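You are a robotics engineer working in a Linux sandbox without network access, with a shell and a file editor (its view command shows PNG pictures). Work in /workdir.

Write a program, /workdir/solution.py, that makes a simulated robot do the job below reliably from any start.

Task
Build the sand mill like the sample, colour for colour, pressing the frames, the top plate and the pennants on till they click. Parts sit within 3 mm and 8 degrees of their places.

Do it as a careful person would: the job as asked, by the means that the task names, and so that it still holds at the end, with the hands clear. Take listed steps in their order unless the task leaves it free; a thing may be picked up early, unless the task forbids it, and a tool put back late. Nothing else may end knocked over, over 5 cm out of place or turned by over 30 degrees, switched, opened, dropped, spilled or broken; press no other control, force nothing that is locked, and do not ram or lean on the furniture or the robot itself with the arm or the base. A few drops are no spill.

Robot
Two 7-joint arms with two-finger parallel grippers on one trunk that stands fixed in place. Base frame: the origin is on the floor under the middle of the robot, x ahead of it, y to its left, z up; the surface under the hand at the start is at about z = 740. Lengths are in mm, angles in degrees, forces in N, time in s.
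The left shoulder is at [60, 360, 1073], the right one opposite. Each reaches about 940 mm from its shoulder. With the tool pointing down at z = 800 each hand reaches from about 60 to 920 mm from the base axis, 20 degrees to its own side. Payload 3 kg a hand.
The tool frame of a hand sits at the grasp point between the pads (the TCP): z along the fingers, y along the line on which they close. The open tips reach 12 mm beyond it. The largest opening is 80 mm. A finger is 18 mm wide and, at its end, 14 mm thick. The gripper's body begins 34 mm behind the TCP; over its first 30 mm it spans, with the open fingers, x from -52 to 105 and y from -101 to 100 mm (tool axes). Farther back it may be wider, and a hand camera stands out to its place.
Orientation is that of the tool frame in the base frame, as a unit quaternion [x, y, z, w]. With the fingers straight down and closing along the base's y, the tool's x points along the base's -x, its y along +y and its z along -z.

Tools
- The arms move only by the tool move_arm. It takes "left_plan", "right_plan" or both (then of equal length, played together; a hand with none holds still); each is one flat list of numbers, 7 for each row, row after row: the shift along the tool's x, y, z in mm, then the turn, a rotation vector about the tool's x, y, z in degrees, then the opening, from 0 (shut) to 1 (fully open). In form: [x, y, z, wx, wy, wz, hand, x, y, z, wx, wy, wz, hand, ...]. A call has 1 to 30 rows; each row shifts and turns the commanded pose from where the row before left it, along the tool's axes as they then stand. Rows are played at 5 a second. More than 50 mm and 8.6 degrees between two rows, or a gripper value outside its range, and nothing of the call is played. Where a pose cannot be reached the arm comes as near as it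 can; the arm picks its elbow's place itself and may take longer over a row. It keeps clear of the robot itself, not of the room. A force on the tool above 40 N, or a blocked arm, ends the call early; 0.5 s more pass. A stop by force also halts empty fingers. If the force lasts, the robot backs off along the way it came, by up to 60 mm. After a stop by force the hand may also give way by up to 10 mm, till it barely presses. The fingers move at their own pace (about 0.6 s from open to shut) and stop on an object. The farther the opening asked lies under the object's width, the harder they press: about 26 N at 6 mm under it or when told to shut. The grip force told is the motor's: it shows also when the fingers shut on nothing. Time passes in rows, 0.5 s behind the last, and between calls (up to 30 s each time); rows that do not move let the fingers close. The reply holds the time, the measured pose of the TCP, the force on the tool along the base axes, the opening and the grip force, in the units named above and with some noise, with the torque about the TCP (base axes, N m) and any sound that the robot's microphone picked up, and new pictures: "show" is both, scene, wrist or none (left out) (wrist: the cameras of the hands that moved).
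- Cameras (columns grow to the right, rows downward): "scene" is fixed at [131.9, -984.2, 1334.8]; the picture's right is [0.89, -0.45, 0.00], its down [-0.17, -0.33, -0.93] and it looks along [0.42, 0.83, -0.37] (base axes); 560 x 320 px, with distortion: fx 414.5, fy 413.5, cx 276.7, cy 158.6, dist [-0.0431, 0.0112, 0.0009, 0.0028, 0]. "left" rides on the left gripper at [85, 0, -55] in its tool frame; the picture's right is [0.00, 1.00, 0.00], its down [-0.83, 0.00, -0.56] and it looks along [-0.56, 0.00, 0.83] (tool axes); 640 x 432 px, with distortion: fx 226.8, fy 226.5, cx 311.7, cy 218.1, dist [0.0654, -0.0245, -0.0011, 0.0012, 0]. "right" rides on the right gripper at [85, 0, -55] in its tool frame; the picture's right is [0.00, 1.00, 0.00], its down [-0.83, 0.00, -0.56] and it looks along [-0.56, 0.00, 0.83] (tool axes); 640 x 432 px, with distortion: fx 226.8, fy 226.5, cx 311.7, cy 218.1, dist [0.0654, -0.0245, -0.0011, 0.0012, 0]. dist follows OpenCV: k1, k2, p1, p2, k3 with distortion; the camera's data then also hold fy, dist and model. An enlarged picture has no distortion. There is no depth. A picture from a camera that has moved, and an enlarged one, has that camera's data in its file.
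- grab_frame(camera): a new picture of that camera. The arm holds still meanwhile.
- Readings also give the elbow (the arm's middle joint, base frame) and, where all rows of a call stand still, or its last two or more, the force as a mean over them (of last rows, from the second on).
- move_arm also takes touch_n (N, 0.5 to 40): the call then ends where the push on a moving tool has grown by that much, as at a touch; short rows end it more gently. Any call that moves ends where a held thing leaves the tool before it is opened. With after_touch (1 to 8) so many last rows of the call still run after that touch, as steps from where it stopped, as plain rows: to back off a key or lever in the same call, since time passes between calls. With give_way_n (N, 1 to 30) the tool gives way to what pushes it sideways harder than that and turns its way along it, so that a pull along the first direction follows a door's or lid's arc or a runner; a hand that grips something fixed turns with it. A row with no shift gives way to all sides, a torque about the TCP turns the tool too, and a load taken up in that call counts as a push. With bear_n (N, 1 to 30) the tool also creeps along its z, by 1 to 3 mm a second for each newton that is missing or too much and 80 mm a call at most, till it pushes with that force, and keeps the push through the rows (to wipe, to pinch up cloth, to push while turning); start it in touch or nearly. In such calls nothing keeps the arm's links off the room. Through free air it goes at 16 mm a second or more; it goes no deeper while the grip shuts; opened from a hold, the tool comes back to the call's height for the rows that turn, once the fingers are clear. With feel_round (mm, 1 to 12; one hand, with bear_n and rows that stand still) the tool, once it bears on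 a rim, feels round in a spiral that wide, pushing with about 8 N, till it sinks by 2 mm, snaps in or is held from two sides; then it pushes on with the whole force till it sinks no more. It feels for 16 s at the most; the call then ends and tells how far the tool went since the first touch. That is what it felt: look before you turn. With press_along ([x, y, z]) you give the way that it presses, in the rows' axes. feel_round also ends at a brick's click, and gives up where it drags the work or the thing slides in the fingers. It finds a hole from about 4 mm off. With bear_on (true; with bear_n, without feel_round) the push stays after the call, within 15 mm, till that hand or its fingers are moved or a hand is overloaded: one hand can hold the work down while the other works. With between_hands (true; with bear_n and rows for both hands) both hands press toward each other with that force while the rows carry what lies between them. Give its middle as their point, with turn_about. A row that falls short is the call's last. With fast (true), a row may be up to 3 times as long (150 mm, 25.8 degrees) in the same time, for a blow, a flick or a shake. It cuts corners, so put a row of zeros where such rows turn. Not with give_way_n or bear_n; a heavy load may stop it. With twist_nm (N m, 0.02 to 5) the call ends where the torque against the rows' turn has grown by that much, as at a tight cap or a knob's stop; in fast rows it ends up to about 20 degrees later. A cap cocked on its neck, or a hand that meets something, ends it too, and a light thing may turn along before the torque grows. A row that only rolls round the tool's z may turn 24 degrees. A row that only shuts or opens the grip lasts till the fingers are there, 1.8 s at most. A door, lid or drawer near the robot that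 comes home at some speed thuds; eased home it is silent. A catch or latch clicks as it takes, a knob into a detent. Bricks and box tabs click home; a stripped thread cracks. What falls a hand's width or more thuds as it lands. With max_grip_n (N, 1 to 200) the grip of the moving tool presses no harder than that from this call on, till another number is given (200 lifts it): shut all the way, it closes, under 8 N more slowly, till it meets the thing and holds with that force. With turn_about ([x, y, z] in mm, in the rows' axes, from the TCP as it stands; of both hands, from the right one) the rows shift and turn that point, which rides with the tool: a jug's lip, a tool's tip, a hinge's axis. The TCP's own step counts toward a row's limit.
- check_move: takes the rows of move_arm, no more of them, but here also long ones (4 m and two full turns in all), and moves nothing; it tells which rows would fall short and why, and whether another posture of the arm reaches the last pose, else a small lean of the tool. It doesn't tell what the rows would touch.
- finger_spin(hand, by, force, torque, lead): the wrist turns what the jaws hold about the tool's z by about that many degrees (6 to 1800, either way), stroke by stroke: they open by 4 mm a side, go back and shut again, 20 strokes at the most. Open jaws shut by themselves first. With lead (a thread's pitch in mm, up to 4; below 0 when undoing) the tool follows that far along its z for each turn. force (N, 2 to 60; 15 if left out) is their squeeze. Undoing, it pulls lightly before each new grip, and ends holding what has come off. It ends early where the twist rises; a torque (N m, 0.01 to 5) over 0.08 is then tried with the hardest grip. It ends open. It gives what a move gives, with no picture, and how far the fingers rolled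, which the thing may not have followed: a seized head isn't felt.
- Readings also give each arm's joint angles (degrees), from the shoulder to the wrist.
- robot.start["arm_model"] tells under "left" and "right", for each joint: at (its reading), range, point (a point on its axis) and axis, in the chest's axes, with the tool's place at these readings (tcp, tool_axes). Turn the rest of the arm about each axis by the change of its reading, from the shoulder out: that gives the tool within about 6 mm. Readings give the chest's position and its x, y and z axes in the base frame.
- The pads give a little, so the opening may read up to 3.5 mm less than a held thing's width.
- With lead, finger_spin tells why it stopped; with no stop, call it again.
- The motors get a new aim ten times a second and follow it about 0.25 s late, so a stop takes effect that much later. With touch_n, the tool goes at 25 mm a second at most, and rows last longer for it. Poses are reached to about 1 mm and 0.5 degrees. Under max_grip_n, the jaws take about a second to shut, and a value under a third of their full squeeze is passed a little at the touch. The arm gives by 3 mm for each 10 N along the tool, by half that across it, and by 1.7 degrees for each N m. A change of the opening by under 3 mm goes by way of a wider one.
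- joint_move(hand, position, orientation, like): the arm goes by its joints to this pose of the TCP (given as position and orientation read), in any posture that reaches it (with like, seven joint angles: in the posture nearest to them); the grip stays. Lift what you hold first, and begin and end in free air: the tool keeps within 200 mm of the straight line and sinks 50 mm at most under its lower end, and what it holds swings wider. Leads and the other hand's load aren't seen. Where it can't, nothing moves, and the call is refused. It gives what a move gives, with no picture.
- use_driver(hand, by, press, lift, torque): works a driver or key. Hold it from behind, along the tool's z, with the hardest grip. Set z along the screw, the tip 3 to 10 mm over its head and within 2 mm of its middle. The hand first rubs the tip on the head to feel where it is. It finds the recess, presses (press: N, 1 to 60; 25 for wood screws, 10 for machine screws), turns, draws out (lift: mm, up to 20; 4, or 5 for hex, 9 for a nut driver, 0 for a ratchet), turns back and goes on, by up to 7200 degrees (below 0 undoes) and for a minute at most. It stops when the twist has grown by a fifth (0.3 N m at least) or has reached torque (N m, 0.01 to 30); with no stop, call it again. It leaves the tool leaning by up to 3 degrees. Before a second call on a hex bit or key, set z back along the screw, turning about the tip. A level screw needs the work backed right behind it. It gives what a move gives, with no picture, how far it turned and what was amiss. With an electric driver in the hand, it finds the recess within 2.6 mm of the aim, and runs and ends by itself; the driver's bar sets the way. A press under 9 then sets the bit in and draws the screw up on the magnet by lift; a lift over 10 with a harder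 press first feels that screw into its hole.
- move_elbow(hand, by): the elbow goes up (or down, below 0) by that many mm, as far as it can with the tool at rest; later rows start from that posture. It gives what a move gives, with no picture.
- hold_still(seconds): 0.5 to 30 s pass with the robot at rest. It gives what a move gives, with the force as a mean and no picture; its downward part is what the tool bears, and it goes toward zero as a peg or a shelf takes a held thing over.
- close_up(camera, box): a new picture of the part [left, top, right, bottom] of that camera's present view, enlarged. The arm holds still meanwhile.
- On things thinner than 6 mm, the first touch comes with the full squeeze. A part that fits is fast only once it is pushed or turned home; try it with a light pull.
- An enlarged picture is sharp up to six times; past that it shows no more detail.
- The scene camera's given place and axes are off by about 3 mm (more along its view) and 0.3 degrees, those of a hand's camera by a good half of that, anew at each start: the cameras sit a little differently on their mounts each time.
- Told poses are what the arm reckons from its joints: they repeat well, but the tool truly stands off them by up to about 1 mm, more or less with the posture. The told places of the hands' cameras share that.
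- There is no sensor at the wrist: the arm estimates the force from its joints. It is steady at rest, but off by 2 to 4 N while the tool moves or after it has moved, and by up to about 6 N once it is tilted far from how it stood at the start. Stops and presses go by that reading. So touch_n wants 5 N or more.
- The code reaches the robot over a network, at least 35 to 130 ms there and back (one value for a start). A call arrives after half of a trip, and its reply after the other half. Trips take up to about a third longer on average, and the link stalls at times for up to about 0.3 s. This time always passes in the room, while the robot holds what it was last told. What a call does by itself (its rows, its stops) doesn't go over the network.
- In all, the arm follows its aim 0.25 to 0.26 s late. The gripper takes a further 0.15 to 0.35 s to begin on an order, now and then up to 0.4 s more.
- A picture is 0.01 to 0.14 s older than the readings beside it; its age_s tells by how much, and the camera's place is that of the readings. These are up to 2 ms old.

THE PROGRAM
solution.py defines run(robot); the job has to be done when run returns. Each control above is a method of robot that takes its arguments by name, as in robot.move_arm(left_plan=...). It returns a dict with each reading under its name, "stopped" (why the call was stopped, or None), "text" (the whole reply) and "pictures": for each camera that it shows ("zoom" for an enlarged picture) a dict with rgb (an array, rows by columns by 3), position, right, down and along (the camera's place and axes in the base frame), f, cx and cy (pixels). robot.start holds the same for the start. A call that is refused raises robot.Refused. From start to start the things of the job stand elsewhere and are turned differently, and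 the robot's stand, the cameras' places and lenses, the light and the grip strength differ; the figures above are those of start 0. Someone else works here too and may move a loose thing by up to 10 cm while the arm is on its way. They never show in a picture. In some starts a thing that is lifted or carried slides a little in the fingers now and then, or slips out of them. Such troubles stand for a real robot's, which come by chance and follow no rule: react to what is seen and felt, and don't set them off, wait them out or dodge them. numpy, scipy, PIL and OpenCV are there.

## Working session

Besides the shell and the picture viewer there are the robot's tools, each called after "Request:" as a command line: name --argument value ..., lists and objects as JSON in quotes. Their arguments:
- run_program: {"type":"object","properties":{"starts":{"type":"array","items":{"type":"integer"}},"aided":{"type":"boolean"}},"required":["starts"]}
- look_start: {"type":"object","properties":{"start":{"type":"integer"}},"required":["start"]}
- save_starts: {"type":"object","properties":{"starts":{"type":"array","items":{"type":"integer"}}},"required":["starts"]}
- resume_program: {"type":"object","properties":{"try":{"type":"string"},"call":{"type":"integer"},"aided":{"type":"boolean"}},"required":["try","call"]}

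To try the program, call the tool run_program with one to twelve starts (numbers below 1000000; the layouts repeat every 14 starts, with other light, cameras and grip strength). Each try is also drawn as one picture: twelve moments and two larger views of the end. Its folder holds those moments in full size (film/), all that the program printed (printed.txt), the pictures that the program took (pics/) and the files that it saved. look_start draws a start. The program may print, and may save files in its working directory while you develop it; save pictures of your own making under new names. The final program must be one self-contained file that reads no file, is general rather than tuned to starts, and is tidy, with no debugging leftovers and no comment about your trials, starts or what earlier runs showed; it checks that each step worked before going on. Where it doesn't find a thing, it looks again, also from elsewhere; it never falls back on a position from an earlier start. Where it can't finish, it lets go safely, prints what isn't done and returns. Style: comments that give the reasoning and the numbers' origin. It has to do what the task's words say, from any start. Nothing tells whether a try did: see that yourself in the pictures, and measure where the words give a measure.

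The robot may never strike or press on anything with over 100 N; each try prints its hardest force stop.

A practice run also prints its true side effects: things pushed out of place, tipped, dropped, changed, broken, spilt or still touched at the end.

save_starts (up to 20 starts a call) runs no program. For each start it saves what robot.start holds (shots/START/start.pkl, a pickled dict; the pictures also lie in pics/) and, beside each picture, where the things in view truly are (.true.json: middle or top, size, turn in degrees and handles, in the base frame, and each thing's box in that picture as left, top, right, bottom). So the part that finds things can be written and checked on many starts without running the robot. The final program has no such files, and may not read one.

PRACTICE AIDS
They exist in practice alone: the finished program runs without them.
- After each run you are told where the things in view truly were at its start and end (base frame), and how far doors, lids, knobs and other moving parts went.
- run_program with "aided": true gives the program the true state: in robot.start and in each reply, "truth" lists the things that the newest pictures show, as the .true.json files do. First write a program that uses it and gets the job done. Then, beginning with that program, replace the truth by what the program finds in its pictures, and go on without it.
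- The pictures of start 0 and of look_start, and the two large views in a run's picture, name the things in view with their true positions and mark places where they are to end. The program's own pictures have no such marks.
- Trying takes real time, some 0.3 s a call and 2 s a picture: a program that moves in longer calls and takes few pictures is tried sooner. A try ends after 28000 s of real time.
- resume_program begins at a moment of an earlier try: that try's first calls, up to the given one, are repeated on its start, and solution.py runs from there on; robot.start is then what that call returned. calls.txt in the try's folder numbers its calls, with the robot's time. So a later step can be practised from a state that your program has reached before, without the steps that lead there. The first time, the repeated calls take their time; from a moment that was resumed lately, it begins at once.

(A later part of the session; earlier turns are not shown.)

```bash
cd /workdir && cat src/e_arm.py src/f_plan.py
```

```text
# ----------------------------------------------------------------------------------------------
# The arms
# ----------------------------------------------------------------------------------------------

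CAMERA = pose(np.array([(0, 1, 0), (-0.8271, 0, -0.5621), (-0.5621, 0, 0.8271)]).T, (85, 0, -55))
WIDEST = 80
FINGER = Shape([prism([(4, -40), (27, -40), (26, -20), (15, -3), (14, 12), (0, 12), (0, -4), (4, -5)],
                      -10, 10, axis=0)])
PALM = Shape([block((-20, 21), (-101, 101), (-60, -33.5))], spacing=20)


class Trouble(Exception):
    """A step did not go as planned."""


def hand_pose(position, yaw, lean=0):
    """Fingers down, the camera looking towards `yaw`; a lean points the fingers that way, too."""
    return shift(position) @ turn(Z, yaw) @ turn(Y, 180 - lean)


def raised(T, height):
    return shift(0, 0, height) @ T


def between(A, B, step, degrees):
    """Poses from after A up to B, at most so far apart."""
    count = int(max(norm(B[:3, 3] - A[:3, 3]) / step, norm(turn_between(A, B)) / degrees)) + 1
    return [blend(A, B, (k + 1) / count) for k in range(count)]


def plan_rows(poses, gap):
    return [float(number) for A, B in zip(poses, poses[1:])
            for number in (*(inv(A) @ B)[:3, 3], *turn_between(A, B), min(1, gap / WIDEST))]


class PadEdges:
    """Those edges of the black pads that the hand's camera sees, in the form that `fit` takes."""

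    def __init__(self, gap):
        lines = np.array([[(9, 9.45, -2.7), (9, 9.45, 9.1)], [(9, 3, 10.6), (9, 8.7, 10.6)],
                          [(-9, 2, -4.2), (-9, 5.5, -4.2)]]) + (0, gap / 2, 0)
        lines = np.vstack([lines, lines * (1, -1, 1)])
        self.edge = np.vstack([np.linspace(a, b, 20) for a, b in lines])
        self.tangent = np.repeat(unit(lines[:, 1] - lines[:, 0]), 20, axis=0)
        self.length, self.centre = np.ones(len(self.edge)), np.zeros(3)

    def edges_seen(self, eye):
        return np.arange(len(self.edge)), True


class Arm:
    """One arm with its gripper and camera.  All poses are in the work frame."""

    def __init__(self, robot, side, work):
        self.robot, self.side, self.work = robot, side, work
        self.reading = dict(robot.start)
        self.lens = robot.start['pictures'][side]
        self.mount, self.gains = CAMERA, np.ones(3)
        self.aim, self.opening = self.tool, WIDEST   # what the arm was last told
        self.clicks = 0                              # joints heard to snap shut, less those heard to pop open
        model = robot.start['arm_model'][side]
        self.shoulder_in_base = np.add(robot.start['chest position'], model['point'][1])
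        # The arms mirror each other, so their last joints count in opposite senses.
        self.sense = -np.sign(np.dot(model['axis'][6], model['tool_axes'][2]))
        self.twist_range = sorted(self.sense * np.array(model['range'][6]))

    def read(self, name):
        return np.array(self.reading[f'{self.side}_{name}'], float)

    @property
    def tool(self):
        rotation = Rotation.from_quat(self.read('orientation')).as_matrix()
        return inv(self.work) @ pose(rotation, self.read('position'))

    @property
    def gap(self):
        return float(self.read('finger_gap'))

    @property
    def shoulder(self):
        return apply(inv(self.work), self.shoulder_in_base)

    @property
    def rest(self):
        """A pose close before the shoulder, where the hand is out of the other arm's way."""
        return inv(self.work) @ hand_pose(self.shoulder_in_base * (1, 0.95, 1) + (210, 0, 7), 0)

    # Reach

    def inward(self, positions, axes):
        """The wrist sits 88 mm to one side of the tool's axis: the side towards the shoulder."""
        back = unit((self.shoulder - positions + 207 * axes) * (1, 1, 0))
        return unit(back - axes * np.sum(back * axes, axis=-1, keepdims=True))

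    def twist(self, tools):
        """About the last joint's angle in these poses, anticlockwise as seen from above."""
        inward = self.inward(tools[..., :3, 3], tools[..., :3, 2])
        x, y = (np.sum(tools[..., :3, k] * inward, axis=-1) for k in (0, 1))
        middle = np.mean(self.twist_range)
        return middle + wrap(np.degrees(np.arctan2(y, x)) - middle)

    def posture(self, tools):
        """How awkward each pose is (infinite if out of reach), and points along wrist and forearm.

        By the arm model, the wrist is 207 mm behind the TCP, the forearm 393 and the upper arm 327 long.
        """
        axes = tools[:, :3, 2]
        inward = self.inward(tools[:, :3, 3], axes)
        flange = tools[:, :3, 3] - 207 * axes
        wrist = flange + 88 * inward
        span, outward = norm(wrist - self.shoulder), unit(wrist - self.shoulder)
        cosine = np.clip((span ** 2 + 393 ** 2 - 327 ** 2) / (2 * span * 393), -1, 1)[:, None]
        forearm = outward * cosine - unit(Z - outward * outward[:, 2:]) * np.sqrt(1 - cosine ** 2)
        bent_back = np.degrees(np.arcsin(np.sum(forearm * inward, axis=1)))
        spare = np.ptp(self.twist_range) / 2 - np.abs(self.twist(tools) - np.mean(self.twist_range))
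        cost = 4 * ramp(span, 680, 712) ** 2 + 2 * ramp(spare, 35, 8) + ramp(spare, 160, 0) / 2
        cost[(span > 712) | (spare < 8) | (bent_back > 15)] = np.inf
        side = 65 * np.cross(axes, inward)
        return cost, np.stack([flange, wrist, wrist - 200 * forearm]
                              + [wrist - k * forearm + s * side for k in (0, 90) for s in SIDES], 1)

    def way(self, A, B):
        """Poses from after A to B on a straight line, turning the way that the last joint allows."""
        twists = self.twist(A), self.twist(B)
        count = int(max(abs(twists[1] - twists[0]), angle(A[:3, 2], B[:3, 2])) / 40) + 1
        poses = []
        for share in np.arange(1, count) / count:
            position, axis = ((A + share * (B - A))[:3, k] for k in (3, 2))
            axis = unit(axis)
            x = apply(turn(axis, -np.interp(share, (0, 1), twists)), self.inward(position, axis))
            poses.append(pose(np.c_[x, np.cross(axis, x), axis], position))
        return poses + [B]

    def short_at(self, poses):
        """Asks the robot about a run of poses; gives the index of the first that it cannot reach."""
        rows = plan_rows([self.aim] + poses[:30], self.opening)
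        try:
            text = self.robot.check_move(**{f'{self.side}_plan': rows})['text']
        except self.robot.Refused:
            return None
        short = re.search(r'fall short: row (\d+)', text)
        return int(short[1]) - 1 if short else None

    # Moving

    def take(self, reply):
        self.reading.update(reply)
        heard = str(reply.get('heard'))
        self.clicks += heard.count('snap') - heard.count('pop')

    def play(self, poses, **options):
        """Moves through the poses, one to a row.  Gives the reason if it ended early."""
        for k in range(0, len(poses), 30):
            rows = plan_rows([self.aim] + poses[k:k + 30], self.opening)
            reply = self.robot.move_arm(**{f'{self.side}_plan': rows}, **options)
            self.take(reply)
            if reply['stopped'] or 'out of reach' in reply['text']:
                self.aim = self.tool
                return reply['stopped'] or 'out of reach'
            self.aim = poses[k:k + 30][-1]
        return None

    def go(self, *poses, step=40, **options):
        """Moves through free air, easing into the last pose."""
        rows = [T for A, B in zip((self.aim, *poses), poses) if not np.allclose(A, B, atol=1e-3)
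                for T in between(A, B, step, 8)] or [self.aim]
        rows[-1:] = between(([self.aim] + rows)[-2], rows[-1], 20, 4)
        ended = self.play(rows, **options)
        if ended:
            raise Trouble(ended)
        self.aim = self.tool                         # so that small errors do not add up

    def nudge(self, *vector):
        """Shifts the aim while in touch with something; the arm then acts as a spring."""
        ended = self.play([shift(*vector) @ self.aim])
        if ended:
            raise Trouble(ended)

    def open_to(self, gap):
        self.opening = min(gap, WIDEST)
        ended = self.play([self.aim] * 2)
        if ended:
            raise Trouble(ended)

    def wait(self, seconds):
        self.take(self.robot.hold_still(seconds=seconds))

    # Looking

    def look(self, points):
        """An enlarged picture of the part of the camera's view in which these points lie."""
        tool = self.tool
        seen = apply(inv(tool @ self.mount), points)
        flat = np.clip(seen[:, :2] / np.maximum(seen[:, 2:], 10), -1.4, 1.4)
        k1, k2 = self.lens.get('dist', (0, 0))[:2]
        flat *= np.polyval((k2, k1, 1), norm(flat) ** 2)[:, None]
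        pixels = flat * self.lens['f'] + (self.lens['cx'], self.lens['cy'])
        size = np.array(self.lens['rgb'].shape[1::-1])
        half = np.clip(np.ptp(pixels, axis=0), size / 6, size) / 2     # sharp up to six times
        middle = np.clip((pixels.min(axis=0) + pixels.max(axis=0)) / 2, half, size - half)
        box = [int(v) for v in (*(middle - half), *(middle + half))]
        reply = self.robot.close_up(camera=self.side, box=box)
        self.take(reply)
        hand = [(FINGER, tool @ turn(Z, a) @ shift(0, self.gap / 2, 0)) for a in (0, 180)]
        return View(reply['pictures']['zoom'], tool @ self.mount, self.gains, hand + [(PALM, tool)])

    def look_at(self, shape, T, margin):
        corners = apply(T, shape.hull)
        return self.look(np.vstack([corners + margin * s * axis for s in SIDES for axis in (X, Y, Z)]))

    def calibrate(self):
        """The camera sits up to 3 mm off its stated place; the pads in its picture tell by how much."""
        pads, tool = PadEdges(self.gap), self.tool
        view = self.look(apply(tool, np.vstack([pads.edge * 1.15 + 6 * s * Z for s in SIDES])))
        view.hand = []
        seen = fit(view, pads, ('black',), tool, (), (3, 3, 3, 0.001, 0.001, 0.001),
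                   (6, 5, 3, 2, 1.2, 0.8, 0.5))
        error = (inv(tool) @ seen)[:3, 3]
        if support(view, pads, ('black',), seen) > 0.5:
            self.mount = shift(-error) @ self.mount

    def balance(self, view):
        """Takes out the camera's colour cast by the grey of the board."""
        board = view.rgb[view.outline([(BOARDS, pose())]) > 0]
        if len(board) > 5000:
            grey = np.median(board, axis=0) / BOARD_GREY
            self.gains = np.clip(self.gains * grey.mean() / grey, 0.75, 1.3)


# ----------------------------------------------------------------------------------------------
# Room for the hand, grasps and ways
# ----------------------------------------------------------------------------------------------

# The gripper in its tool frame: palm, the box behind it, camera, camera rod and the flange's knobs.
BODY_BOXES = [((-20, 20), (-101, 101), (-100, -34)), ((-52, -20), (-16, 16), (-83, -43)),
              ((70, 110), (-19, 19), (-84, -45)), ((20, 72), (-6, 6), (-100, -65)),
              ((-30, 30), (-92, 92), (-145, -100))]
BODY_CORNERS = np.reshape([block(*box) for box in BODY_BOXES], (-1, 3))
BODY_POINTS = surface_points(triangles_of([block(*box) for box in BODY_BOXES]
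                                          + [lathe([(46, -165), (46, -95)], sides=12)]), 8)
# A finger, with y counted from its pad.
FINGER_BOXES = [((-9, 9), (0, 14), (-4, 12)), ((-9, 9), (3, 20), (-13, -4)),
                ((-10, 10), (8, 26), (-24, -13)), ((-10.5, 10.5), (0, 26), (-34, -24))]
FINGER_POINTS = surface_points(triangles_of([block(*box) for box in FINGER_BOXES]), 4)
PAD_MIDDLE = 3.5                                     # beyond the TCP
MARGINS = ((2, 0.5), (4, 2), (8, 5), (14, 12))       # sideways and upward, from tight to travelling
TIGHT_PLAY, ROOMY_PLAY = 3.5, 7                      # between each open finger and the part


def disc(radius):
    return cv2.getStructuringElement(cv2.MORPH_ELLIPSE, (2 * radius + 1,) * 2)


def finger_points(*gaps):
    one = np.vstack([FINGER_POINTS + (0, min(gap, WIDEST) / 2, 0) for gap in gaps])
    return np.vstack([one, one * (1, -1, 1)])


def tilt_cost(ups):
    """The cost of leaning the hand; `ups` holds the upward direction in the tool's axes."""
    tilt = np.degrees(np.arccos(np.clip(-ups[..., 2], -1, 1)))
    roll = np.degrees(np.arcsin(np.clip(np.abs(ups[..., 1]), 0, 1)))
    return np.where((tilt < 72) & (roll < 36), (tilt / 25) ** 2 + (roll / 20) ** 2, np.inf)


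def room_for(kind, held):
    """A held part's points in the tool frame, then where they get to if it slides and swings."""
    points = apply(held, kind.shape.points[::len(kind.shape.points) // 150])
    return np.array([points] + [apply(about(PAD_MIDDLE * Z, turn(Y, a)), points) + 10 * Z
                                for a in (-50, -25, 0, 25, 50)])


def two_levels(needed):
    """Splits a way so that, with each piece at its greatest needed height, it runs lowest."""
    needed = maximum_filter1d(needed, 5)
    before, after = np.maximum.accumulate(needed), np.maximum.accumulate(needed[::-1])[::-1]
    share = np.linspace(0, 1, len(needed))
    k = np.argmin(share * before + (1 - share) * after)
    return k, before[k], after[k]


class Relief:
    """Height maps of the table and all on it.  A hand above them is also free to go straight up."""

    LOW, HIGH = np.array([-420, -280]), np.array([440, 200])

    def __init__(self, things, snug=()):
        """The things in `snug` get 2 mm less margin: the fingers have to work close by them."""
        grid = np.stack(np.meshgrid(*map(np.arange, self.LOW, self.HIGH), indexing='ij'), axis=-1)
        floor = np.where((grid > TABLE[0]).all(axis=-1), floor_z(grid), -400).astype(np.float32)
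        tops, snug_tops = np.full((2, *floor.shape), -400, np.float32)
        tops[(grid[..., 0] > NEXT_BOARD_X + 60) & (floor == 0)] = 45      # the other toy's parts
        tops[grid[..., 1] >= WALL_Y] = 5000
        for heights, group in ((tops, things), (snug_tops, snug)):
            for shape, T in group:
                points = apply(T, shape.points)
                np.maximum.at(heights, self.cell(points), points[:, 2])
        self.tops = np.maximum(tops, snug_tops)
        self.maps = [np.max([cv2.dilate(floor, disc(aside)) + 0.3 * up, cv2.dilate(tops, disc(aside)) + up,
                             cv2.erode(cv2.dilate(snug_tops, disc(aside + 1)), disc(3)) + up], axis=0)
                     for aside, up in MARGINS]
        # The wrist's links are about 60 mm in radius.
        self.wrist_map = cv2.dilate(self.maps[3], np.ones((89, 89), np.uint8)) + 50

    def cell(self, points):
        return tuple(np.clip(points[..., k] + (0.5 - self.LOW[k]), 0, self.HIGH[k] - self.LOW[k] - 1)
                     .astype(np.intp) for k in (0, 1))

    def depth(self, tools, points, level):
        """For each pose, how far these points of the tool dip into the map of that margin."""
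        depths = [np.zeros(0)]
        for k in range(0, len(tools), 200):
            some = tools[k:k + 200].astype(np.float32)
            placed = points.astype(np.float32) @ some[:, :3, :3].transpose(0, 2, 1) + some[:, None, :3, 3]
            depths.append((self.maps[level][self.cell(placed)] - placed[..., 2]).max(axis=1))
        return np.concatenate(depths)

    def wrist_depth(self, links):
        return (self.wrist_map[self.cell(links)] - links[..., 2]).max(axis=1)

    def play(self, tool, width):
        """How far each finger may open beyond a part of that width."""
        roomy = self.depth(tool[None], finger_points(width + 2 * ROOMY_PLAY + 4), 0)[0] < 0
        return ROOMY_PLAY if roomy else TIGHT_PLAY

    def costs(self, arm, tools, width):
        """How unwelcome each pose is for taking or leaving a part; infinite where it will not do."""
        cost = tilt_cost(tools[:, 2])
        left = np.flatnonzero(np.isfinite(cost))
        strain, links = arm.posture(tools[left])
        cost[left] += np.where(self.wrist_depth(links) < 0, strain, np.inf)
        fingers = finger_points(width + 1, width + 2 * TIGHT_PLAY)
        for points, level, penalty in ((BODY_POINTS[::12], 1, np.inf), (fingers, 0, np.inf),
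                                       (BODY_POINTS, 1, np.inf), (fingers, 1, 2), (BODY_POINTS, 2, 3)):
            left = np.flatnonzero(np.isfinite(cost))
            cost[left[self.depth(tools[left], points, level) > 0]] += penalty
        return cost

    def above(self, tool, load):
        """The pose straight over this one in which the load hangs well clear of what is under it."""
        return raised(tool, np.clip(self.depth(tool[None], np.vstack(load), 3)[0], 40, 80))

    def route(self, arm, A, B, gap, load=()):
        """Poses that lead from A up, across and down to B, as low as is safe; None if none do."""
        hand = [BODY_POINTS, finger_points(gap, arm.gap)[::2]]
        at_start, at_end = pose(B[:3, :3], A[:3, 3]), pose(A[:3, :3], B[:3, 3])
        lowest = min(A[2, 3], B[2, 3])
        # Where the wall or a tower leaves no room to turn on the way, turn at the front of the board.
        hubs = [[pose(T[:3, :3], (x, y, lowest)) for T in (A, B)]
                for x in ((A[0, 3] + B[0, 3]) / 2, -170, 110) for y in (-20, -90)]
        options = []
        for vias in [[], [at_start], [at_end]] + hubs:
            if options and len(vias) == 2:
                break
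            stops = [A, *vias, B]
            keys = [A] + [T for P, Q in zip(stops, stops[1:]) for T in arm.way(P, Q)]
            legs = [[A]] + [between(P, Q, 12, 6) for P, Q in zip(keys, keys[1:])]
            dense, corners = np.array(sum(legs, [])), np.cumsum([len(leg) for leg in legs]) - 1
            depth = self.depth(dense, np.vstack([*hand, *load]), 3)
            # At its ends and by the wall, a way has to do with the working margin.
            cramped = (depth > 1000) | ~np.isin(np.arange(len(dense)), np.arange(3, len(dense) - 3))
            depth[cramped] = self.depth(dense[cramped], np.vstack([*hand, *load[:1]]), 0) + 14
            needed = dense[:, 2, 3] + np.maximum(depth, self.wrist_depth(arm.posture(dense)[1]))
            needed[[0, -1]] = A[2, 3], B[2, 3]
            split, before, after = two_levels(np.maximum(needed, lowest))
            levels = ([(k, before) for k in (*corners[corners < split], split)]
                      + [(k, after) for k in (split, *corners[corners > split])])
            keys = np.array([raised(dense[k], z - dense[k, 2, 3]) for k, z in levels] + [B])
            if needed.max() < 1000 and np.isfinite(arm.posture(keys[1:-1])[0]).all():
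                options.append((norm(np.diff(keys[:, :3, 3], axis=0)).sum() + 2 * before + after
                                + 80 * len(vias), list(keys)))
        return min(options, key=first)[1] if options else None


def symmetries(kind):
    spins = [pose()] if kind.axis is None else [turn(kind.axis, a) for a in range(0, 360, 15)]
    return np.array([L @ S for L in kind.likes for S in spins])


def squared(kind, T):
    """A round part's pose with its spin chosen so that its y axis is level."""
    if kind.axis is None:
        return T
    axis = T[:3, :3] @ kind.axis
    y = unit(np.cross(Z, axis)) if abs(axis[2]) < 0.999 else unit(np.cross(axis, X))
    columns = (axis, y, np.cross(axis, y)) if kind is WHEEL else (np.cross(y, axis), y, axis)
    return pose(np.transpose(columns), T[:3, 3])


class Grasps:
    """Poses of the tool in a part's axes, each with the width it closes on and a dislike."""

    def __init__(self, entries):
        self.tools, self.widths, self.dislikes = map(np.array, zip(*entries))

    def only(self, indices):
        return Grasps(zip(self.tools[indices], self.widths[indices], self.dislikes[indices]))

    def tilt_costs(self, kind, poses):
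        """A quick lower bound on each grasp's cost with the part in any of these poses."""
        ups = np.array([squared(kind, T)[2] for T in poses]).round(2)
        ups = np.unique((np.unique(ups, axis=0)[:, None, None] @ symmetries(kind)).reshape(-1, 4), axis=0)
        ups = np.einsum('pi,gij->pgj', ups, self.tools)
        clear = (ups[..., :3] @ BODY_CORNERS.T).min(axis=-1) + ups[..., 3] > TABLE_Z
        return (tilt_cost(ups) + 20 * ~clear).min(axis=0)

    def costs(self, relief, arm, kind, poses):
        """Tool poses and their costs, indexed by part pose, symmetry and grasp."""
        tools = np.array([squared(kind, T) for T in poses])[:, None] @ symmetries(kind)
        tools = tools[:, :, None] @ self.tools
        cost = np.empty(tools.shape[:3])
        for width in np.unique(self.widths):
            some = tools[:, :, self.widths == width]
            cost[:, :, self.widths == width] = relief.costs(
                arm, some.reshape(-1, 4, 4), width).reshape(some.shape[:3])
        return tools, cost


@functools.lru_cache(maxsize=None)
def grasps_of(kind):
    """All ways to come at the kind's pinches in which nothing but the pads touches the part."""
    entries = []
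    # A low part can only be had with the ends or the corners of the pads.
    holds = [((0, 0, 0), 0)] + [((x, 0, -3.5), 3 + abs(x) / 4) for x in (0, -4.5, 4.5)
                                if kind not in (FRAME, WHEEL)]
    for (middle, closing, width, dislike), flip in itertools.product(kind.pinches, SIDES):
        if flip < 0 and kind.axis is Z and not middle[1]:
            continue
        from_above = pose(np.c_[np.cross(flip * closing, -Z), flip * closing, -Z], middle)
        for pitch, (offset, worse) in itertools.product(range(-180, 180, 10),
                                                        holds[:1] if dislike == MAKESHIFT else holds):
            G = from_above @ turn(Y, pitch) @ shift(offset - PAD_MIDDLE * Z)
            points = apply(inv(G), kind.shape.points)
            outside = np.c_[points[:, 0], np.abs(points[:, 1]) - width / 2 - 2.5, points[:, 2]]
            if not any(((p > low - 1.5) & (p < high + 1.5)).all(axis=1).any()
                       for p, boxes in ((points, BODY_BOXES), (outside, FINGER_BOXES))
                       for low, high in np.transpose(boxes, (0, 2, 1))):
                entries.append((G, width, dislike + worse))
    return Grasps(entries)
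```

```bash
cd /workdir && cat src/g_bench.py
```

```text
# ----------------------------------------------------------------------------------------------
# Knowing where everything is
# ----------------------------------------------------------------------------------------------

BOARD_LEVEL = 740 - TABLE_Z                          # in the base frame: the board lies on the table
# Places to look from: position of the TCP, yaw and lean.  The first three show the whole board,
# the others look round and over the mill.
LOOKOUTS = [((-190, -108, 285), 90, 8), ((0, -115, 285), 90, 10), ((190, -108, 285), 90, 8),
            ((-170, 20, 230), 40, 10), ((60, -90, 300), 100, 15), ((-60, -150, 200), 90, 0),
            ((230, -130, 200), 90, 0), ((-230, -130, 200), 90, 0)]


class Part:
    def __init__(self, kind, colours, base=None, seat=(0, 0, 0)):
        self.kind, self.colours = kind, tuple(colours.split())
        self.base, self.seat = base, shift(seat)     # the part that it goes on, and where on it
        self.pose = None                             # None while it is unknown or in a hand
        self.last_seen = np.zeros(3)
        self.done = False
        self.shifts = 0                              # how often it has been set aside

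    def __str__(self):
        return f'{self.colours[-1]} {self.kind.name}'

    @property
    def thing(self):
        return self.kind.shape, self.pose

    @property
    def looks(self):
        return self.kind.shape, self.colours, self.pose

    @property
    def design(self):
        """Its place on a foot that stands at the origin."""
        return self.base.design @ self.seat if self.base else pose()

    @property
    def place(self):
        return (self.base.pose if self.base.done else self.base.place) @ self.seat


def mill_parts():
    """The foot, then the parts in an order in which each can still be lowered into its place."""
    foot = base = Part(FOOT, 'teal')
    parts = [foot, Part(PAN, 'white', foot, (TOWER_X, 0, 4.4)), Part(PAIL, 'purple', foot, (RING_X, 0, 4.4))]
    seat = (TOWER_X, 0, FOOT_TOP)
    for frame_colour, wheel_colour in (('blue', 'yellow'), ('red', 'pink'), ('green', 'orange')):
        base, seat = Part(FRAME, frame_colour, base, seat), (0, 0, FRAME_HEIGHT)
        parts += [base, Part(WHEEL, wheel_colour, base, (0, 0, 29))]
    plate = Part(PLATE, 'white', base, seat)
    hopper = Part(HOPPER, 'yellow', plate, (0, 0, 1))
    return (parts + [plate, hopper, Part(SIEVE, 'green', hopper, (0, 0, 33.2))]
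            + [Part(PENNANT, 'white red', plate, (44 * a, 0, 10)) for a in (1, -1)])


class Bench:
    """The two arms and what is known of the things before them.  One arm works at a time."""

    def __init__(self, robot):
        self.arms = [Arm(robot, side, shift(0, 0, BOARD_LEVEL)) for side in ('left', 'right')]
        self.arm = None
        self.foot, *self.parts = mill_parts()
        self.sample = [(p.kind.shape, shift(SAMPLE_AT) @ p.design) for p in (self.foot, *self.parts)]
        self.load = None                             # the part in the hand, and its pose in the tool frame
        self.held = None

    def things(self, *but):
        return FIXTURES + self.sample + [p.thing for p in (self.foot, *self.parts)
                                         if p.pose is not None and p not in but]

    def loose(self):
        return [p for p in self.parts if not p.done and p.pose is not None]

    def top(self):
        """The highest part so far on the tower's axis."""
        return [p for p in (self.foot, *self.parts) if p.done and p.kind not in (PAN, PAIL, WHEEL, PENNANT)][-1]

    def travel(self, goal):
        """Takes the empty hand to the goal, or a loaded one to a safe height over it."""
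        relief, load = Relief(self.things()), ()
        if self.load:
            load = room_for(self.load.kind, self.held)
            goal = relief.above(goal, load)
        route = relief.route(self.arm, self.arm.tool, goal, self.arm.opening, load)
        if route is None:
            raise Trouble('no free way')
        self.arm.go(*route, step=30 if self.load else 45)

    def use(self, arm):
        if self.arm not in (None, arm):
            self.travel(self.arm.rest)
        self.arm = arm

    def find_foot(self):
        """Sets the work frame on the bare foot; the sample's foot is too built over to pass for it."""
        for arm in self.arms:
            arm.calibrate()
        for yaw in (None, 0, 35, -35):
            finds = [(0, None)]
            for arm in self.arms:
                if yaw is not None:
                    arm.go(hand_pose(arm.rest[:3, 3], yaw, 15))
                wide = arm.look(apply(arm.tool @ CAMERA, [(-200, -200, 100), (200, 200, 100)]))
                for spot in spots(wide, 'teal', [])[:3]:
                    view = arm.look_at(FOOT.shape, shift(spot - FOOT.shape.centre), 45)
                    finds.append(recognise(view, FOOT, self.foot.colours, spot, [], [(0,)], 60))
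            score, found = max(finds, key=first)
            if score > LIKELY:
                self.centre_on(found)
                self.foot.done = True
                for arm in self.arms:
                    arm.go(arm.rest)
                return
        raise Trouble('the foot of the mill was not found')

    def centre_on(self, foot):
        for arm in self.arms:
            arm.work = arm.work @ shift(*foot[:2, 3], 0) @ turn(Z, heading(foot[:3, 0]))
            arm.aim = arm.tool
        self.foot.pose = pose()

    def go_to_lookout(self, lookout):
        position, yaw, lean = lookout
        for back in (0, 30, 60, 90):
            T = hand_pose(position - back * Y, yaw, lean + back / 10)
            cost, arm = min(((arm.posture(T[None])[0][0] + (arm is not self.arm), arm)
                             for arm in self.arms), key=first)
            if cost < 3.5:
                break
        self.use(arm)
        arm.opening = WIDEST
        self.travel(T)

    def strip(self, x):
        """A picture of the table's whole depth, round this x."""
        return self.arm.look([(x + 130 * a, y, z) for a in SIDES for y, z in ((-180, -12), (180, 60))])

    def survey(self):
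        """Measures the foot once more from nearer by, reads the sample and finds the loose parts."""
        self.go_to_lookout(LOOKOUTS[1])
        view = self.arm.look_at(FOOT.shape, pose(), 15)
        score, found = recognise(view, FOOT, self.foot.colours, FOOT.shape.centre, [], [(0,)], 15)
        if score > LIKELY:
            self.centre_on(found)
        for k in (1, 0, 2) if self.arm is self.arms[0] else (1, 2, 0):
            x = LOOKOUTS[k][0][0]
            self.go_to_lookout(LOOKOUTS[k])
            if (self.arm.gains == 1).all():
                self.arm.balance(self.strip(x))
            if k == 2:
                self.read_sample()
            self.scan(x)

    def read_sample(self):
        """Gives the frames and the wheels their order by the colours seen on the sample."""
        view = self.arm.look(np.add(SAMPLE_AT, [(-80, -40, 0), (80, 40, PLATE_Z), (80, -40, PLATE_Z)]))
        for kind in (FRAME, WHEEL):
            parts = [p for p in self.parts if p.kind is kind]
            looks = [(p.colours, p.pose, p.last_seen) for p in parts]
            shown = np.zeros((3, 3))
            for level, part in enumerate(parts):
                points = apply(shift(SAMPLE_AT) @ part.design, kind.shape.points[::3])
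                pixels = view.project(points[view.in_sight(points, self.sample)])
                if len(pixels):
                    shown[level] = [sample(view.tint(look[0]), pixels[None]).mean() for look in looks]
            order = max(itertools.permutations(range(3)), key=lambda o: shown[range(3), o].sum())
            for part, k in zip(parts, order):
                part.colours, part.pose, part.last_seen = looks[k]

    def identify(self, view, parts, near, reach):
        """Which of these parts is near this point?  Toppled poses are tried only if others fail."""
        best = (0, None, None)
        for groups in (UPRIGHT, TOPPLED):
            if best[0] < SURE:
                for part in {p.kind: p for p in parts[::-1]}.values():
                    found = recognise(view, part.kind, part.colours, near, self.things(part), groups, reach)
                    best = max(best, (*found, part), key=first)
        return best

    def try_spot(self, view, parts, spot):
        """Takes the pose of whichever of these parts a close look shows to be at the spot."""
        score, T, part = self.identify(view, parts, spot, 35)
        if score > 0.2:
            close = self.arm.look_at(part.kind.shape, T, 14)
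            score, T, part = self.identify(close, parts if score < LIKELY else [part],
                                           apply(T, part.kind.shape.centre), 12)
            if score > LIKELY:
                part.pose, part.last_seen = T, T[:3, 3]

    def scan(self, x):
        """On a strip of the table, forgets the parts that have gone and looks for all missing ones."""
        view = self.strip(x)
        for part in self.loose():
            if abs(part.pose[0, 3] - x) < 120:
                score = support(view, *part.looks, self.things(part))
                if score is not None and score < LIKELY:
                    self.measure(part)
        for colour in [*PLASTICS, 'white']:
            tried = []
            while len(tried) < 5:
                missing = [p for p in self.parts if p.pose is None and colour in p.colours]
                fresh = [s for s in (spots(view, colour, self.things()) if missing else [])
                         if on_table(s) and abs(s[0] - x) < 150 and all(norm(s - t) > 25 for t in tried)]
                if not fresh:
                    break
                tried.append(fresh[0])
                self.try_spot(view, missing, fresh[0])

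    def look_on_mill(self, part):
        top = self.top()
        spot = np.array([TOWER_X, 0, apply(top.pose, top.kind.shape.hull)[:, 2].max() + 10])
        self.go_to_lookout((spot + (0, -50, 80), 90, 10))
        self.try_spot(self.arm.look_at(FRAME.shape, shift(spot - FRAME.shape.centre), 40), [part], spot)

    def search(self, part):
        """Looks over the whole board again, since other things may have moved, too; then elsewhere."""
        lookouts = sorted(LOOKOUTS, key=lambda l: (l not in LOOKOUTS[:3], abs(l[0][0] - part.last_seen[0])))
        for count, lookout in enumerate(lookouts[:3] + [None] + lookouts[3:]):
            if count >= 3 and part.pose is not None:
                return
            with contextlib.suppress(Trouble):
                if lookout:
                    self.go_to_lookout(lookout)
                    self.scan(lookout[0][0] + 200 * np.cos(np.radians(lookout[1])))
                else:
                    self.look_on_mill(part)
        if part.pose is None:
            raise Trouble('it was not found')

    def measure(self, part):
        """Takes a loose part's pose afresh from close by; forgets it if the part is not there."""
        kind, others = part.kind, self.things(part)
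        view = self.arm.look_at(*part.thing, 10)
        score, T = settle(view, kind, part.colours, fit(view, kind.shape, part.colours, part.pose, others),
                          others)
        if score < SURE:
            near = apply(part.pose, kind.shape.centre)
            score, T = max((score, T), self.identify(view, [part], near, 15)[:2], key=first)
        part.pose = T if score > LIKELY else None

    def measure_held(self):
        """Takes the pose of the part in the hand, where it may have slid or swung between the pads."""
        part, tool = self.load, self.arm.tool
        shape, guess = part.kind.shape, tool @ self.held
        view = self.arm.look_at(shape, guess, 6)
        T = fit(view, shape, part.colours, guess, (), (5, 5, 5, 5, 5, 5))
        if likeness(view, part.kind, part.colours, T) < SURE:
            swings = [(tool @ turn(Y, a) @ turn(Z, b) @ self.held)[:3, :3]
                      for a in range(-48, 49, 6) for b in (-10, 0, 10)]
            guesses = sweep(view, shape, part.colours, apply(guess, shape.centre), swings, 18)
            T = best_fits(view, shape, part.colours, [T] + guesses[:8], ())[0]
        self.held = inv(tool) @ T

    def measure_base(self, base):
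        """Takes the pose of the part of the mill that is to be built on."""
        others = self.things(base) + ([(self.load.kind.shape, self.arm.tool @ self.held)] if self.load else [])
        view = self.arm.look_at(*base.thing, 6)
        T = fit(view, base.kind.shape, base.colours, base.pose, others, (5, 5, 0.5, 0.05, 0.05, 3),
                (3, 2.5, 2, 1.2, 0.8, 0.6))
        if (support(view, base.kind.shape, base.colours, T, others) or 0) > LIKELY:
            base.pose = levelled(base.kind, T)
```

```bash
cd /workdir && cat src/h_job.py
```

```text
# ----------------------------------------------------------------------------------------------
# Building
# ----------------------------------------------------------------------------------------------

Move = collections.namedtuple('Move', 'cost arm pick put width seats')


def cheapest(costs, count):
    return [k for k in np.argsort(costs)[:count] if np.isfinite(costs[k])]


def hover_over(tool, relief, width):
    """A pose clear of the part, from which the fingers slide straight on to their places."""
    closing = tool[:3, 1]
    rise = unit(Z - closing * closing[2])
    height = max(35, relief.depth(tool[None], finger_points(0, width), 3)[0])
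    return shift(min(height, 80) * rise / rise[2]) @ tool


def free_spots(relief, radius, near):
    """A few places on the board, well apart, with room for a part of this radius and for fingers."""
    room = cv2.distanceTransform(np.uint8(relief.tops < 1), cv2.DIST_L2, 5)
    grid = np.mgrid[tuple(slice(low + radius, high - radius, 10) for low, high in BOARD.T)].reshape(2, -1).T
    spare = room[relief.cell(grid)] - radius
    merit = np.minimum(spare, 35) - 0.03 * norm(grid - near[:2]) - 0.2 * np.maximum(grid[:, 1] + 30, 0)
    chosen = []
    for k in np.argsort(-merit):
        if len(chosen) < 4 and spare[k] > 2 and all(norm(grid[k] - c) > 70 for c in chosen):
            chosen.append(grid[k])
    return chosen


def resting_poses(kind, spots, tilt):
    """The part, tilted by this angle and turned every way, touching the board at each spot."""
    tips = [turn(Y, tilt)]
    if tilt % 180 and kind.axis is None:
        tips = [turn(axis, s * tilt) for axis in (X, Y) for s in SIDES[len(kind.likes) - 1:]]
    yaws = [0] if kind.axis is Z and not tilt % 180 else range(0, 360 if tilt else 360 // len(kind.likes), 30)
    poses = []
    for spot, yaw, tip in itertools.product(spots, yaws, tips):
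        T = turn(Z, yaw) @ tip @ shift(-kind.shape.centre)
        poses.append(shift(*spot, -apply(T, kind.shape.hull)[:, 2].min()) @ T)
    return poses


class Builder(Bench):

    # Choosing a move

    def moves_to(self, part, relief, goals, later, seats):
        """Ways to take the part to one of the goals; `later` is the cost still to come after each."""
        moves, grasps = [], grasps_of(part.kind)
        for arm in self.arms:
            picks, pick_cost = (a[0] for a in grasps.costs(relief, arm, part.kind, [part.pose]))
            pick_cost += grasps.dislikes * (1 + seats) + 0.7 * (arm is not self.arm)
            useful = cheapest(pick_cost.min(axis=0) + grasps.tilt_costs(part.kind, goals), 400 if seats else 40)
            if not useful:
                continue
            puts, put_cost = grasps.only(useful).costs(relief, arm, part.kind, goals)
            put_cost += np.reshape(later, (-1, 1, 1))
            puts, put_cost = puts.reshape(-1, len(useful), 4, 4), put_cost.reshape(-1, len(useful))
            for n, k in enumerate(useful):
                for i, j in itertools.product(cheapest(pick_cost[:, k], 5), cheapest(put_cost[:, n], 5)):
                    cost = pick_cost[i, k] + put_cost[j, n] + norm(turn_between(picks[i, k], puts[j, n])) / 300
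                    moves.append(Move(cost, arm, picks[i, k], puts[j, n], grasps.widths[k], seats))
        return moves

    def onward_costs(self, kind, relief, poses, goals):
        """For each pose that a part might be in, the cost of the best move from there to a goal."""
        best, grasps = np.full(len(poses), np.inf), grasps_of(kind)
        grasps = grasps.only(cheapest(grasps.tilt_costs(kind, poses) + grasps.tilt_costs(kind, goals)
                                      + grasps.dislikes, 300 if len(goals) == 1 else 60) or [0])
        for arm in self.arms:
            cost = grasps.costs(relief, arm, kind, goals)[1].min(axis=(0, 1)) + 2 * grasps.dislikes
            useful = cheapest(cost + grasps.tilt_costs(kind, poses), 30)
            if useful:
                picks = grasps.only(useful).costs(relief, arm, kind, poses)[1]
                best = np.minimum(best, (picks + cost[useful]).min(axis=(1, 2)))
        return best

    def pick_cost(self, part, relief):
        grasps = grasps_of(part.kind)
        return min((grasps.costs(relief, arm, part.kind, [part.pose])[1] + grasps.dislikes).min()
                   for arm in self.arms)

    def relief_for(self, part, seated=()):
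        """What stands in the way of handling the part, once these other parts are on the mill."""
        things = {p: (p.kind.shape, p.place) for p in seated}
        if part.base.done:
            things[part.base] = part.base.thing
        return Relief(self.things(part, *things) + [things[p] for p in things if p is not part.base],
                      [things[p] for p in things if p is part.base])

    def ahead_of(self, part):
        return [p for p in self.parts[:self.parts.index(part)] if not p.done]

    def places_aside(self, part, near):
        """Sets of poses in which to leave a part on the board, each pose with the cost still to come.

        Upright is best.  The hand can tip a part by little more than a right angle, so one that lies
        upside down is first laid on its side, or, failing even that, just taken to where there is room.
        """
        kind, relief = part.kind, self.relief_for(part, self.ahead_of(part))
        spots = free_spots(Relief(self.things(part)), kind.shape.radius, near)
        upright = resting_poses(kind, spots, 0)
        if not spots:
            return
        later = np.minimum(self.onward_costs(kind, relief, upright, [part.place]), 30)
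        yield upright, later + 5
        askew = resting_poses(kind, spots, 12)
        yield askew, np.full(len(askew), 20)
        better = upright
        for tilt, *others in filter(None, (kind.sides, kind.sides and (180, 168))):
            poses = resting_poses(kind, spots, tilt)
            later = np.minimum.reduce([self.onward_costs(kind, relief, poses, [part.place]),
                                       self.onward_costs(kind, relief, poses, better) + 8, [60] * len(poses)])
            yield poses + [raised(T, 5) for T in poses], np.r_[later, later + 5]
            for other in others:
                tipping = resting_poses(kind, spots, other)
                yield tipping, np.repeat(later, len(tipping) // len(poses))
            better = poses

    def move_aside(self, part, rivals=()):
        """The best move to a free spot, or one of the rival moves if that is better."""
        relief = Relief(self.things(part))
        for goals, later in self.places_aside(part, part.pose[:3, 3]):
            move = self.first_possible(part, self.moves_to(part, relief, goals, later, False) + list(rivals))
            if move:
                return move
        return self.first_possible(part, rivals)

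    def soon_shut_in(self, part):
        """Loose parts that the tower would put out of easy reach, beginning with this part on it."""
        for other in self.loose():
            if other is not part and norm(other.pose[:2, 3] - (TOWER_X, 0)) < 200:
                at_turn = self.pick_cost(other, self.relief_for(other, self.ahead_of(other)))
                if at_turn > 8:
                    now = self.pick_cost(other, self.relief_for(other))
                    if now + 4 < at_turn and now + 1 < self.pick_cost(other, self.relief_for(other, [part])):
                        yield other

    def in_the_way(self, part):
        """Loose parts whose going would make this one easier to get at; the most telling first."""
        near = [p for p in self.loose() if p is not part and norm(p.pose[:2, 3] - part.pose[:2, 3]) < 200
                or p is not part and norm(p.pose[:2, 3] - part.place[:2, 3]) < 160]

        def cost_without(*others):
            relief = Relief(self.things(part, part.base, *others), [part.base.thing])
            return (min(50, self.pick_cost(part, relief))
                    + min(50, self.onward_costs(part.kind, relief, [part.place], [part.place])[0]))

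        if cost_without(*near) > cost_without() - 4:
            return []
        return sorted(near, key=lambda p: (cost_without(p), norm(p.pose[:2, 3] - part.pose[:2, 3])))

    def next_move(self, part):
        """The move that best serves to get this part on the mill, and the part that is to make it."""
        for other in self.soon_shut_in(part) if part.kind.clicks else ():
            move = other.shifts < 2 and self.move_aside(other)
            if move:
                return other, move
        relief = self.relief_for(part)
        moves = self.moves_to(part, relief, [part.place], [0], True)
        move = self.first_possible(part, [m for m in moves if m.cost < 10 + 10 * part.shifts])
        if not move and np.isfinite(self.onward_costs(part.kind, relief, [part.place], [part.place])[0]):
            move = self.move_aside(part, moves)
        if move:
            return part, move
        for other in self.in_the_way(part):
            move = self.move_aside(other)
            if move:
                return other, move
        raise Trouble('no grasp is within reach')

    def first_possible(self, part, moves):
        """The cheapest move that has free ways and that the robot says it can make."""
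        relief, without, refused = Relief(self.things()), Relief(self.things(part)), []

        def was_refused(arm, T):
            return any(arm is other and norm(T[:3, 3] - P[:3, 3]) < 12 and norm(turn_between(T, P)) < 12
                       for other, P in refused)

        for move in sorted(moves, key=first):
            arm = move.arm
            if len(refused) > 25:
                break
            if was_refused(arm, move.pick) or was_refused(arm, move.put):
                continue
            self.use(arm)
            hover = hover_over(move.pick, relief, move.width)
            load = room_for(part.kind, inv(move.pick) @ part.pose)
            there = relief.route(arm, arm.tool, hover, move.width + 2 * ROOMY_PLAY)
            onward = there and without.route(arm, hover, without.above(move.put, load), move.width, load)
            if not onward:
                refused.append((arm, move.put if there else move.pick))
                continue
            short = arm.short_at(there + [move.pick] + onward + [move.put])
            if short is None:
                return move
            refused.append((arm, move.put if short > len(there) else move.pick))
        return None

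    # Carrying it out

    def holding(self):
        return self.load is not None and self.arm.gap > 0.8

    def pick_up(self, part, move):
        arm, kind, planned = self.arm, part.kind, part.pose
        relief, grasp = Relief(self.things(part)), inv(planned) @ move.pick
        arm.opening = min(WIDEST, move.width + 2 * relief.play(move.pick, move.width))
        lift = (hover_over(move.pick, Relief(self.things()), move.width) - move.pick)[:3, 3]
        self.travel(shift(lift) @ move.pick)
        self.measure(part)
        if part.pose is None or not close_to(kind, part.pose, planned, 7, 7):
            raise Trouble('it has moved')
        tool = alike(kind, part.pose, planned) @ grasp
        tips = apply(tool, finger_points(move.width, arm.opening))
        tool = raised(tool, np.clip((floor_z(tips) + 0.8 - tips[:, 2]).max(), 0, 3))
        arm.go(shift(lift) @ tool)
        arm.go(shift(0.1 * lift) @ tool, step=10, touch_n=10)
        arm.go(tool)
        self.load, self.held, part.pose = part, inv(arm.tool) @ part.pose, None
        arm.open_to(0)
        if not self.holding() or abs(arm.gap - move.width) > 4:
            self.let_go(move.width, lift)
            raise Trouble('the fingers missed it')
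        arm.go(shift(lift) @ tool, step=12)
        self.measure_held()

    def let_go(self, width, lift=None):
        """Opens the fingers and draws them away; the part is taken to stay where it is."""
        arm, part = self.arm, self.load
        arm.go(arm.tool)                             # eases off any push
        play = Relief(self.things()).play(arm.tool, width)
        part.pose, self.load = arm.tool @ self.held, None
        part.last_seen = part.pose[:3, 3]
        arm.open_to(width + 2 * play)
        arm.go(hover_over(arm.tool, Relief(self.things()), width) if lift is None else shift(lift) @ arm.tool,
               step=15)

    def clicks_due(self):
        """How many joints of the mill, as far as it is built, have not been heard to be shut."""
        return sum(p.done and p.kind.clicks for p in self.parts) - sum(arm.clicks for arm in self.arms)

    def lower(self, kind, target):
        """Feels the held part down to the target; says whether it got there (and clicked)."""
        arm = self.arm
        arm.go(raised(target, kind.entry + 5), step=15)
        arm.go(raised(target, kind.entry + 2))
        idle, wiggles = arm.read('ft_force')[2], [1.5]
        for _ in range(30):
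            above, lag = (arm.tool - target)[2, 3], (arm.tool - arm.aim)[2, 3]
            push = arm.read('ft_force')[2] - idle
            if kind.clicks and self.clicks_due() < 0:
                return True
            if above < (2.5 if kind.clicks else 3.8):
                # A click takes some 5 N; a loose part is down as soon as the arm hangs back.
                if above < -4 or (push > 14 if kind.clicks else lag > 1.3):
                    return not kind.clicks
            elif lag > 2.5 or push > 8:              # caught on a rim
                if not wiggles:
                    return False
                middle, radius = raised(arm.aim, lag - 1.5), wiggles.pop()
                arm.play([shift(radius * turn(Z, a)[:3, 0]) @ middle for a in range(0, 450, 45)] + [middle])
            arm.nudge(0, 0, -np.clip(above / 2, 1.5, 3))
        return False

    def seat(self, part, move):
        arm, kind, target = self.arm, part.kind, move.put
        for offset in ((0, 0), (0, 0), (2, 0), (-2, 0)):
            self.travel(target)
            self.measure_held()
            self.measure_base(part.base)
            place = alike(kind, part.place, move.put @ self.held)
            target = place @ inv(self.held)
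            if kind is WHEEL:                        # share the room between the walls with the fingers
                along = inv(self.held)[0, 3]
                target = shift(-np.sign(along) * np.clip(abs(along) - 11.5, 0, 3.5) / 2 * place[:3, 0]) @ target
            hand = np.vstack([BODY_POINTS, finger_points(arm.gap + 1)])
            if self.relief_for(part).depth(raised(target, 3)[None], hand, 0)[0] > 0 and (
                    norm(turn_between(target, move.put)) > 5 or norm((target - move.put)[:3, 3]) > 5):
                raise Trouble('it has slipped too far in the fingers')
            if self.lower(kind, shift(apply(turn(Z, heading(target[:3, 0])), (*offset, 0))) @ target):
                part.done = True
                self.let_go(arm.gap)
                return self.check(part)
            arm.go(raised(target, kind.entry + 15), step=10)
        raise Trouble('it would not go home')

    def press_tower(self):
        """Shuts joints that were heard to pop open, by gripping the tower's top and bearing down."""
        top, options = self.top(), []
        grasps, relief = grasps_of(top.kind), self.relief_for(top)
        for arm in self.arms:
            tools, cost = (a[0] for a in grasps.costs(relief, arm, top.kind, [top.pose]))
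            options += [Move(cost[i, k] + 3 * grasps.dislikes[k], arm, tools[i, k], tools[i, k], grasps.widths[k], True)
                        for i, k in np.argwhere(np.isfinite(cost))]
        move = self.first_possible(top, options)
        if move is None:
            raise Trouble('the top of the tower is out of reach')
        self.arm.opening = min(WIDEST, move.width + 2 * relief.play(move.pick, move.width))
        self.travel(raised(move.pick, 35))
        self.arm.go(move.pick, step=10, touch_n=10)
        self.load, self.held, top.pose = top, inv(self.arm.tool) @ top.pose, None
        self.arm.open_to(0)
        for _ in range(5):
            if self.clicks_due() > 0:
                self.arm.nudge(0, 0, -1.5)
        self.let_go(move.width)

    def check(self, part):
        """Looks whether a part that only lies in its place is really there."""
        if not part.kind.clicks:
            view, others = self.arm.look_at(*part.thing, 10), self.things(part)
            T = fit(view, part.kind.shape, part.colours, part.pose, others, (5, 5, 1, 5, 5, 5))
            score = support(view, part.kind.shape, part.colours, T, others)
            if score is not None and not (score > LIKELY and close_to(part.kind, T, part.place, 2.7, 7)):
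                part.done, part.pose = False, T if score > LIKELY else None
                raise Trouble('it does not sit right')
        part.pose = alike(part.kind, part.place, part.pose)

    def set_down(self, part, put):
        planned = put @ self.held
        self.travel(put)
        self.measure_held()
        tool = planned @ inv(alike(part.kind, self.held, inv(put) @ planned))
        hand = np.vstack([BODY_POINTS, finger_points(self.arm.gap + 2 * TIGHT_PLAY)])
        relief = Relief(self.things())
        if relief.depth(tool[None], hand, 0)[0] > 8:  # it has slipped, and the hand cannot make up for that
            tool = put
        points = np.vstack([hand, apply(self.held, part.kind.shape.hull)])
        tool = raised(tool, min(40, relief.depth(tool[None], points, 0)[0] + 0.5))
        self.arm.go(raised(tool, 10), step=15)
        self.arm.go(tool, step=4)
        self.let_go(self.arm.gap)
        part.shifts += 1
        self.measure(part)

    def carry_out(self, part, move):
        self.pick_up(part, move)
        if move.seats:
            self.seat(part, move)
        else:
            self.set_down(part, move.put)

    def recover(self):
        """Empties the hand, on a free spot if it still holds something, and lifts it clear."""
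        arm, part = self.arm, self.load
        arm.wait(1)
        arm.play([raised(arm.tool, 15), raised(arm.tool, 30)])
        if self.holding():
            relief, grasp = Relief(self.things()), Grasps([(inv(self.held), arm.gap, 0)])
            for goals, later in self.places_aside(part, arm.tool[:3, 3]):
                puts, cost = grasp.costs(relief, arm, part.kind, goals)
                for k in cheapest((cost + later[:, None, None]).ravel(), 3):
                    if self.holding():
                        with contextlib.suppress(Trouble):
                            return self.set_down(part, puts.reshape(-1, 4, 4)[k])
        if self.load:
            part.last_seen, self.load = arm.tool[:3, 3], None
            arm.open_to(arm.gap + 10)

    def finish(self, part):
        """Works at one part till it is on the mill, or till too much has gone wrong."""
        troubles = collections.Counter()
        for _ in range(14):
            try:
                if self.clicks_due() > 0:
                    self.press_tower()
                if part.pose is None:
                    self.search(part)
                if not part.done:
                    self.carry_out(*self.next_move(part))
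            except Trouble as trouble:
                print(f'{part}: {trouble}')
                troubles[str(trouble)] += 1
                self.recover()
            if (part.done and self.clicks_due() <= 0) or max(troubles.values(), default=0) > 1:
                return

    def build(self):
        self.find_foot()
        self.survey()
        for part in self.parts:
            if part.base.done:
                self.finish(part)
        self.use(None)


def run(robot):
    builder = Builder(robot)
    builder.build()
    print('Not done:', [str(p) for p in builder.parts if not p.done])
```

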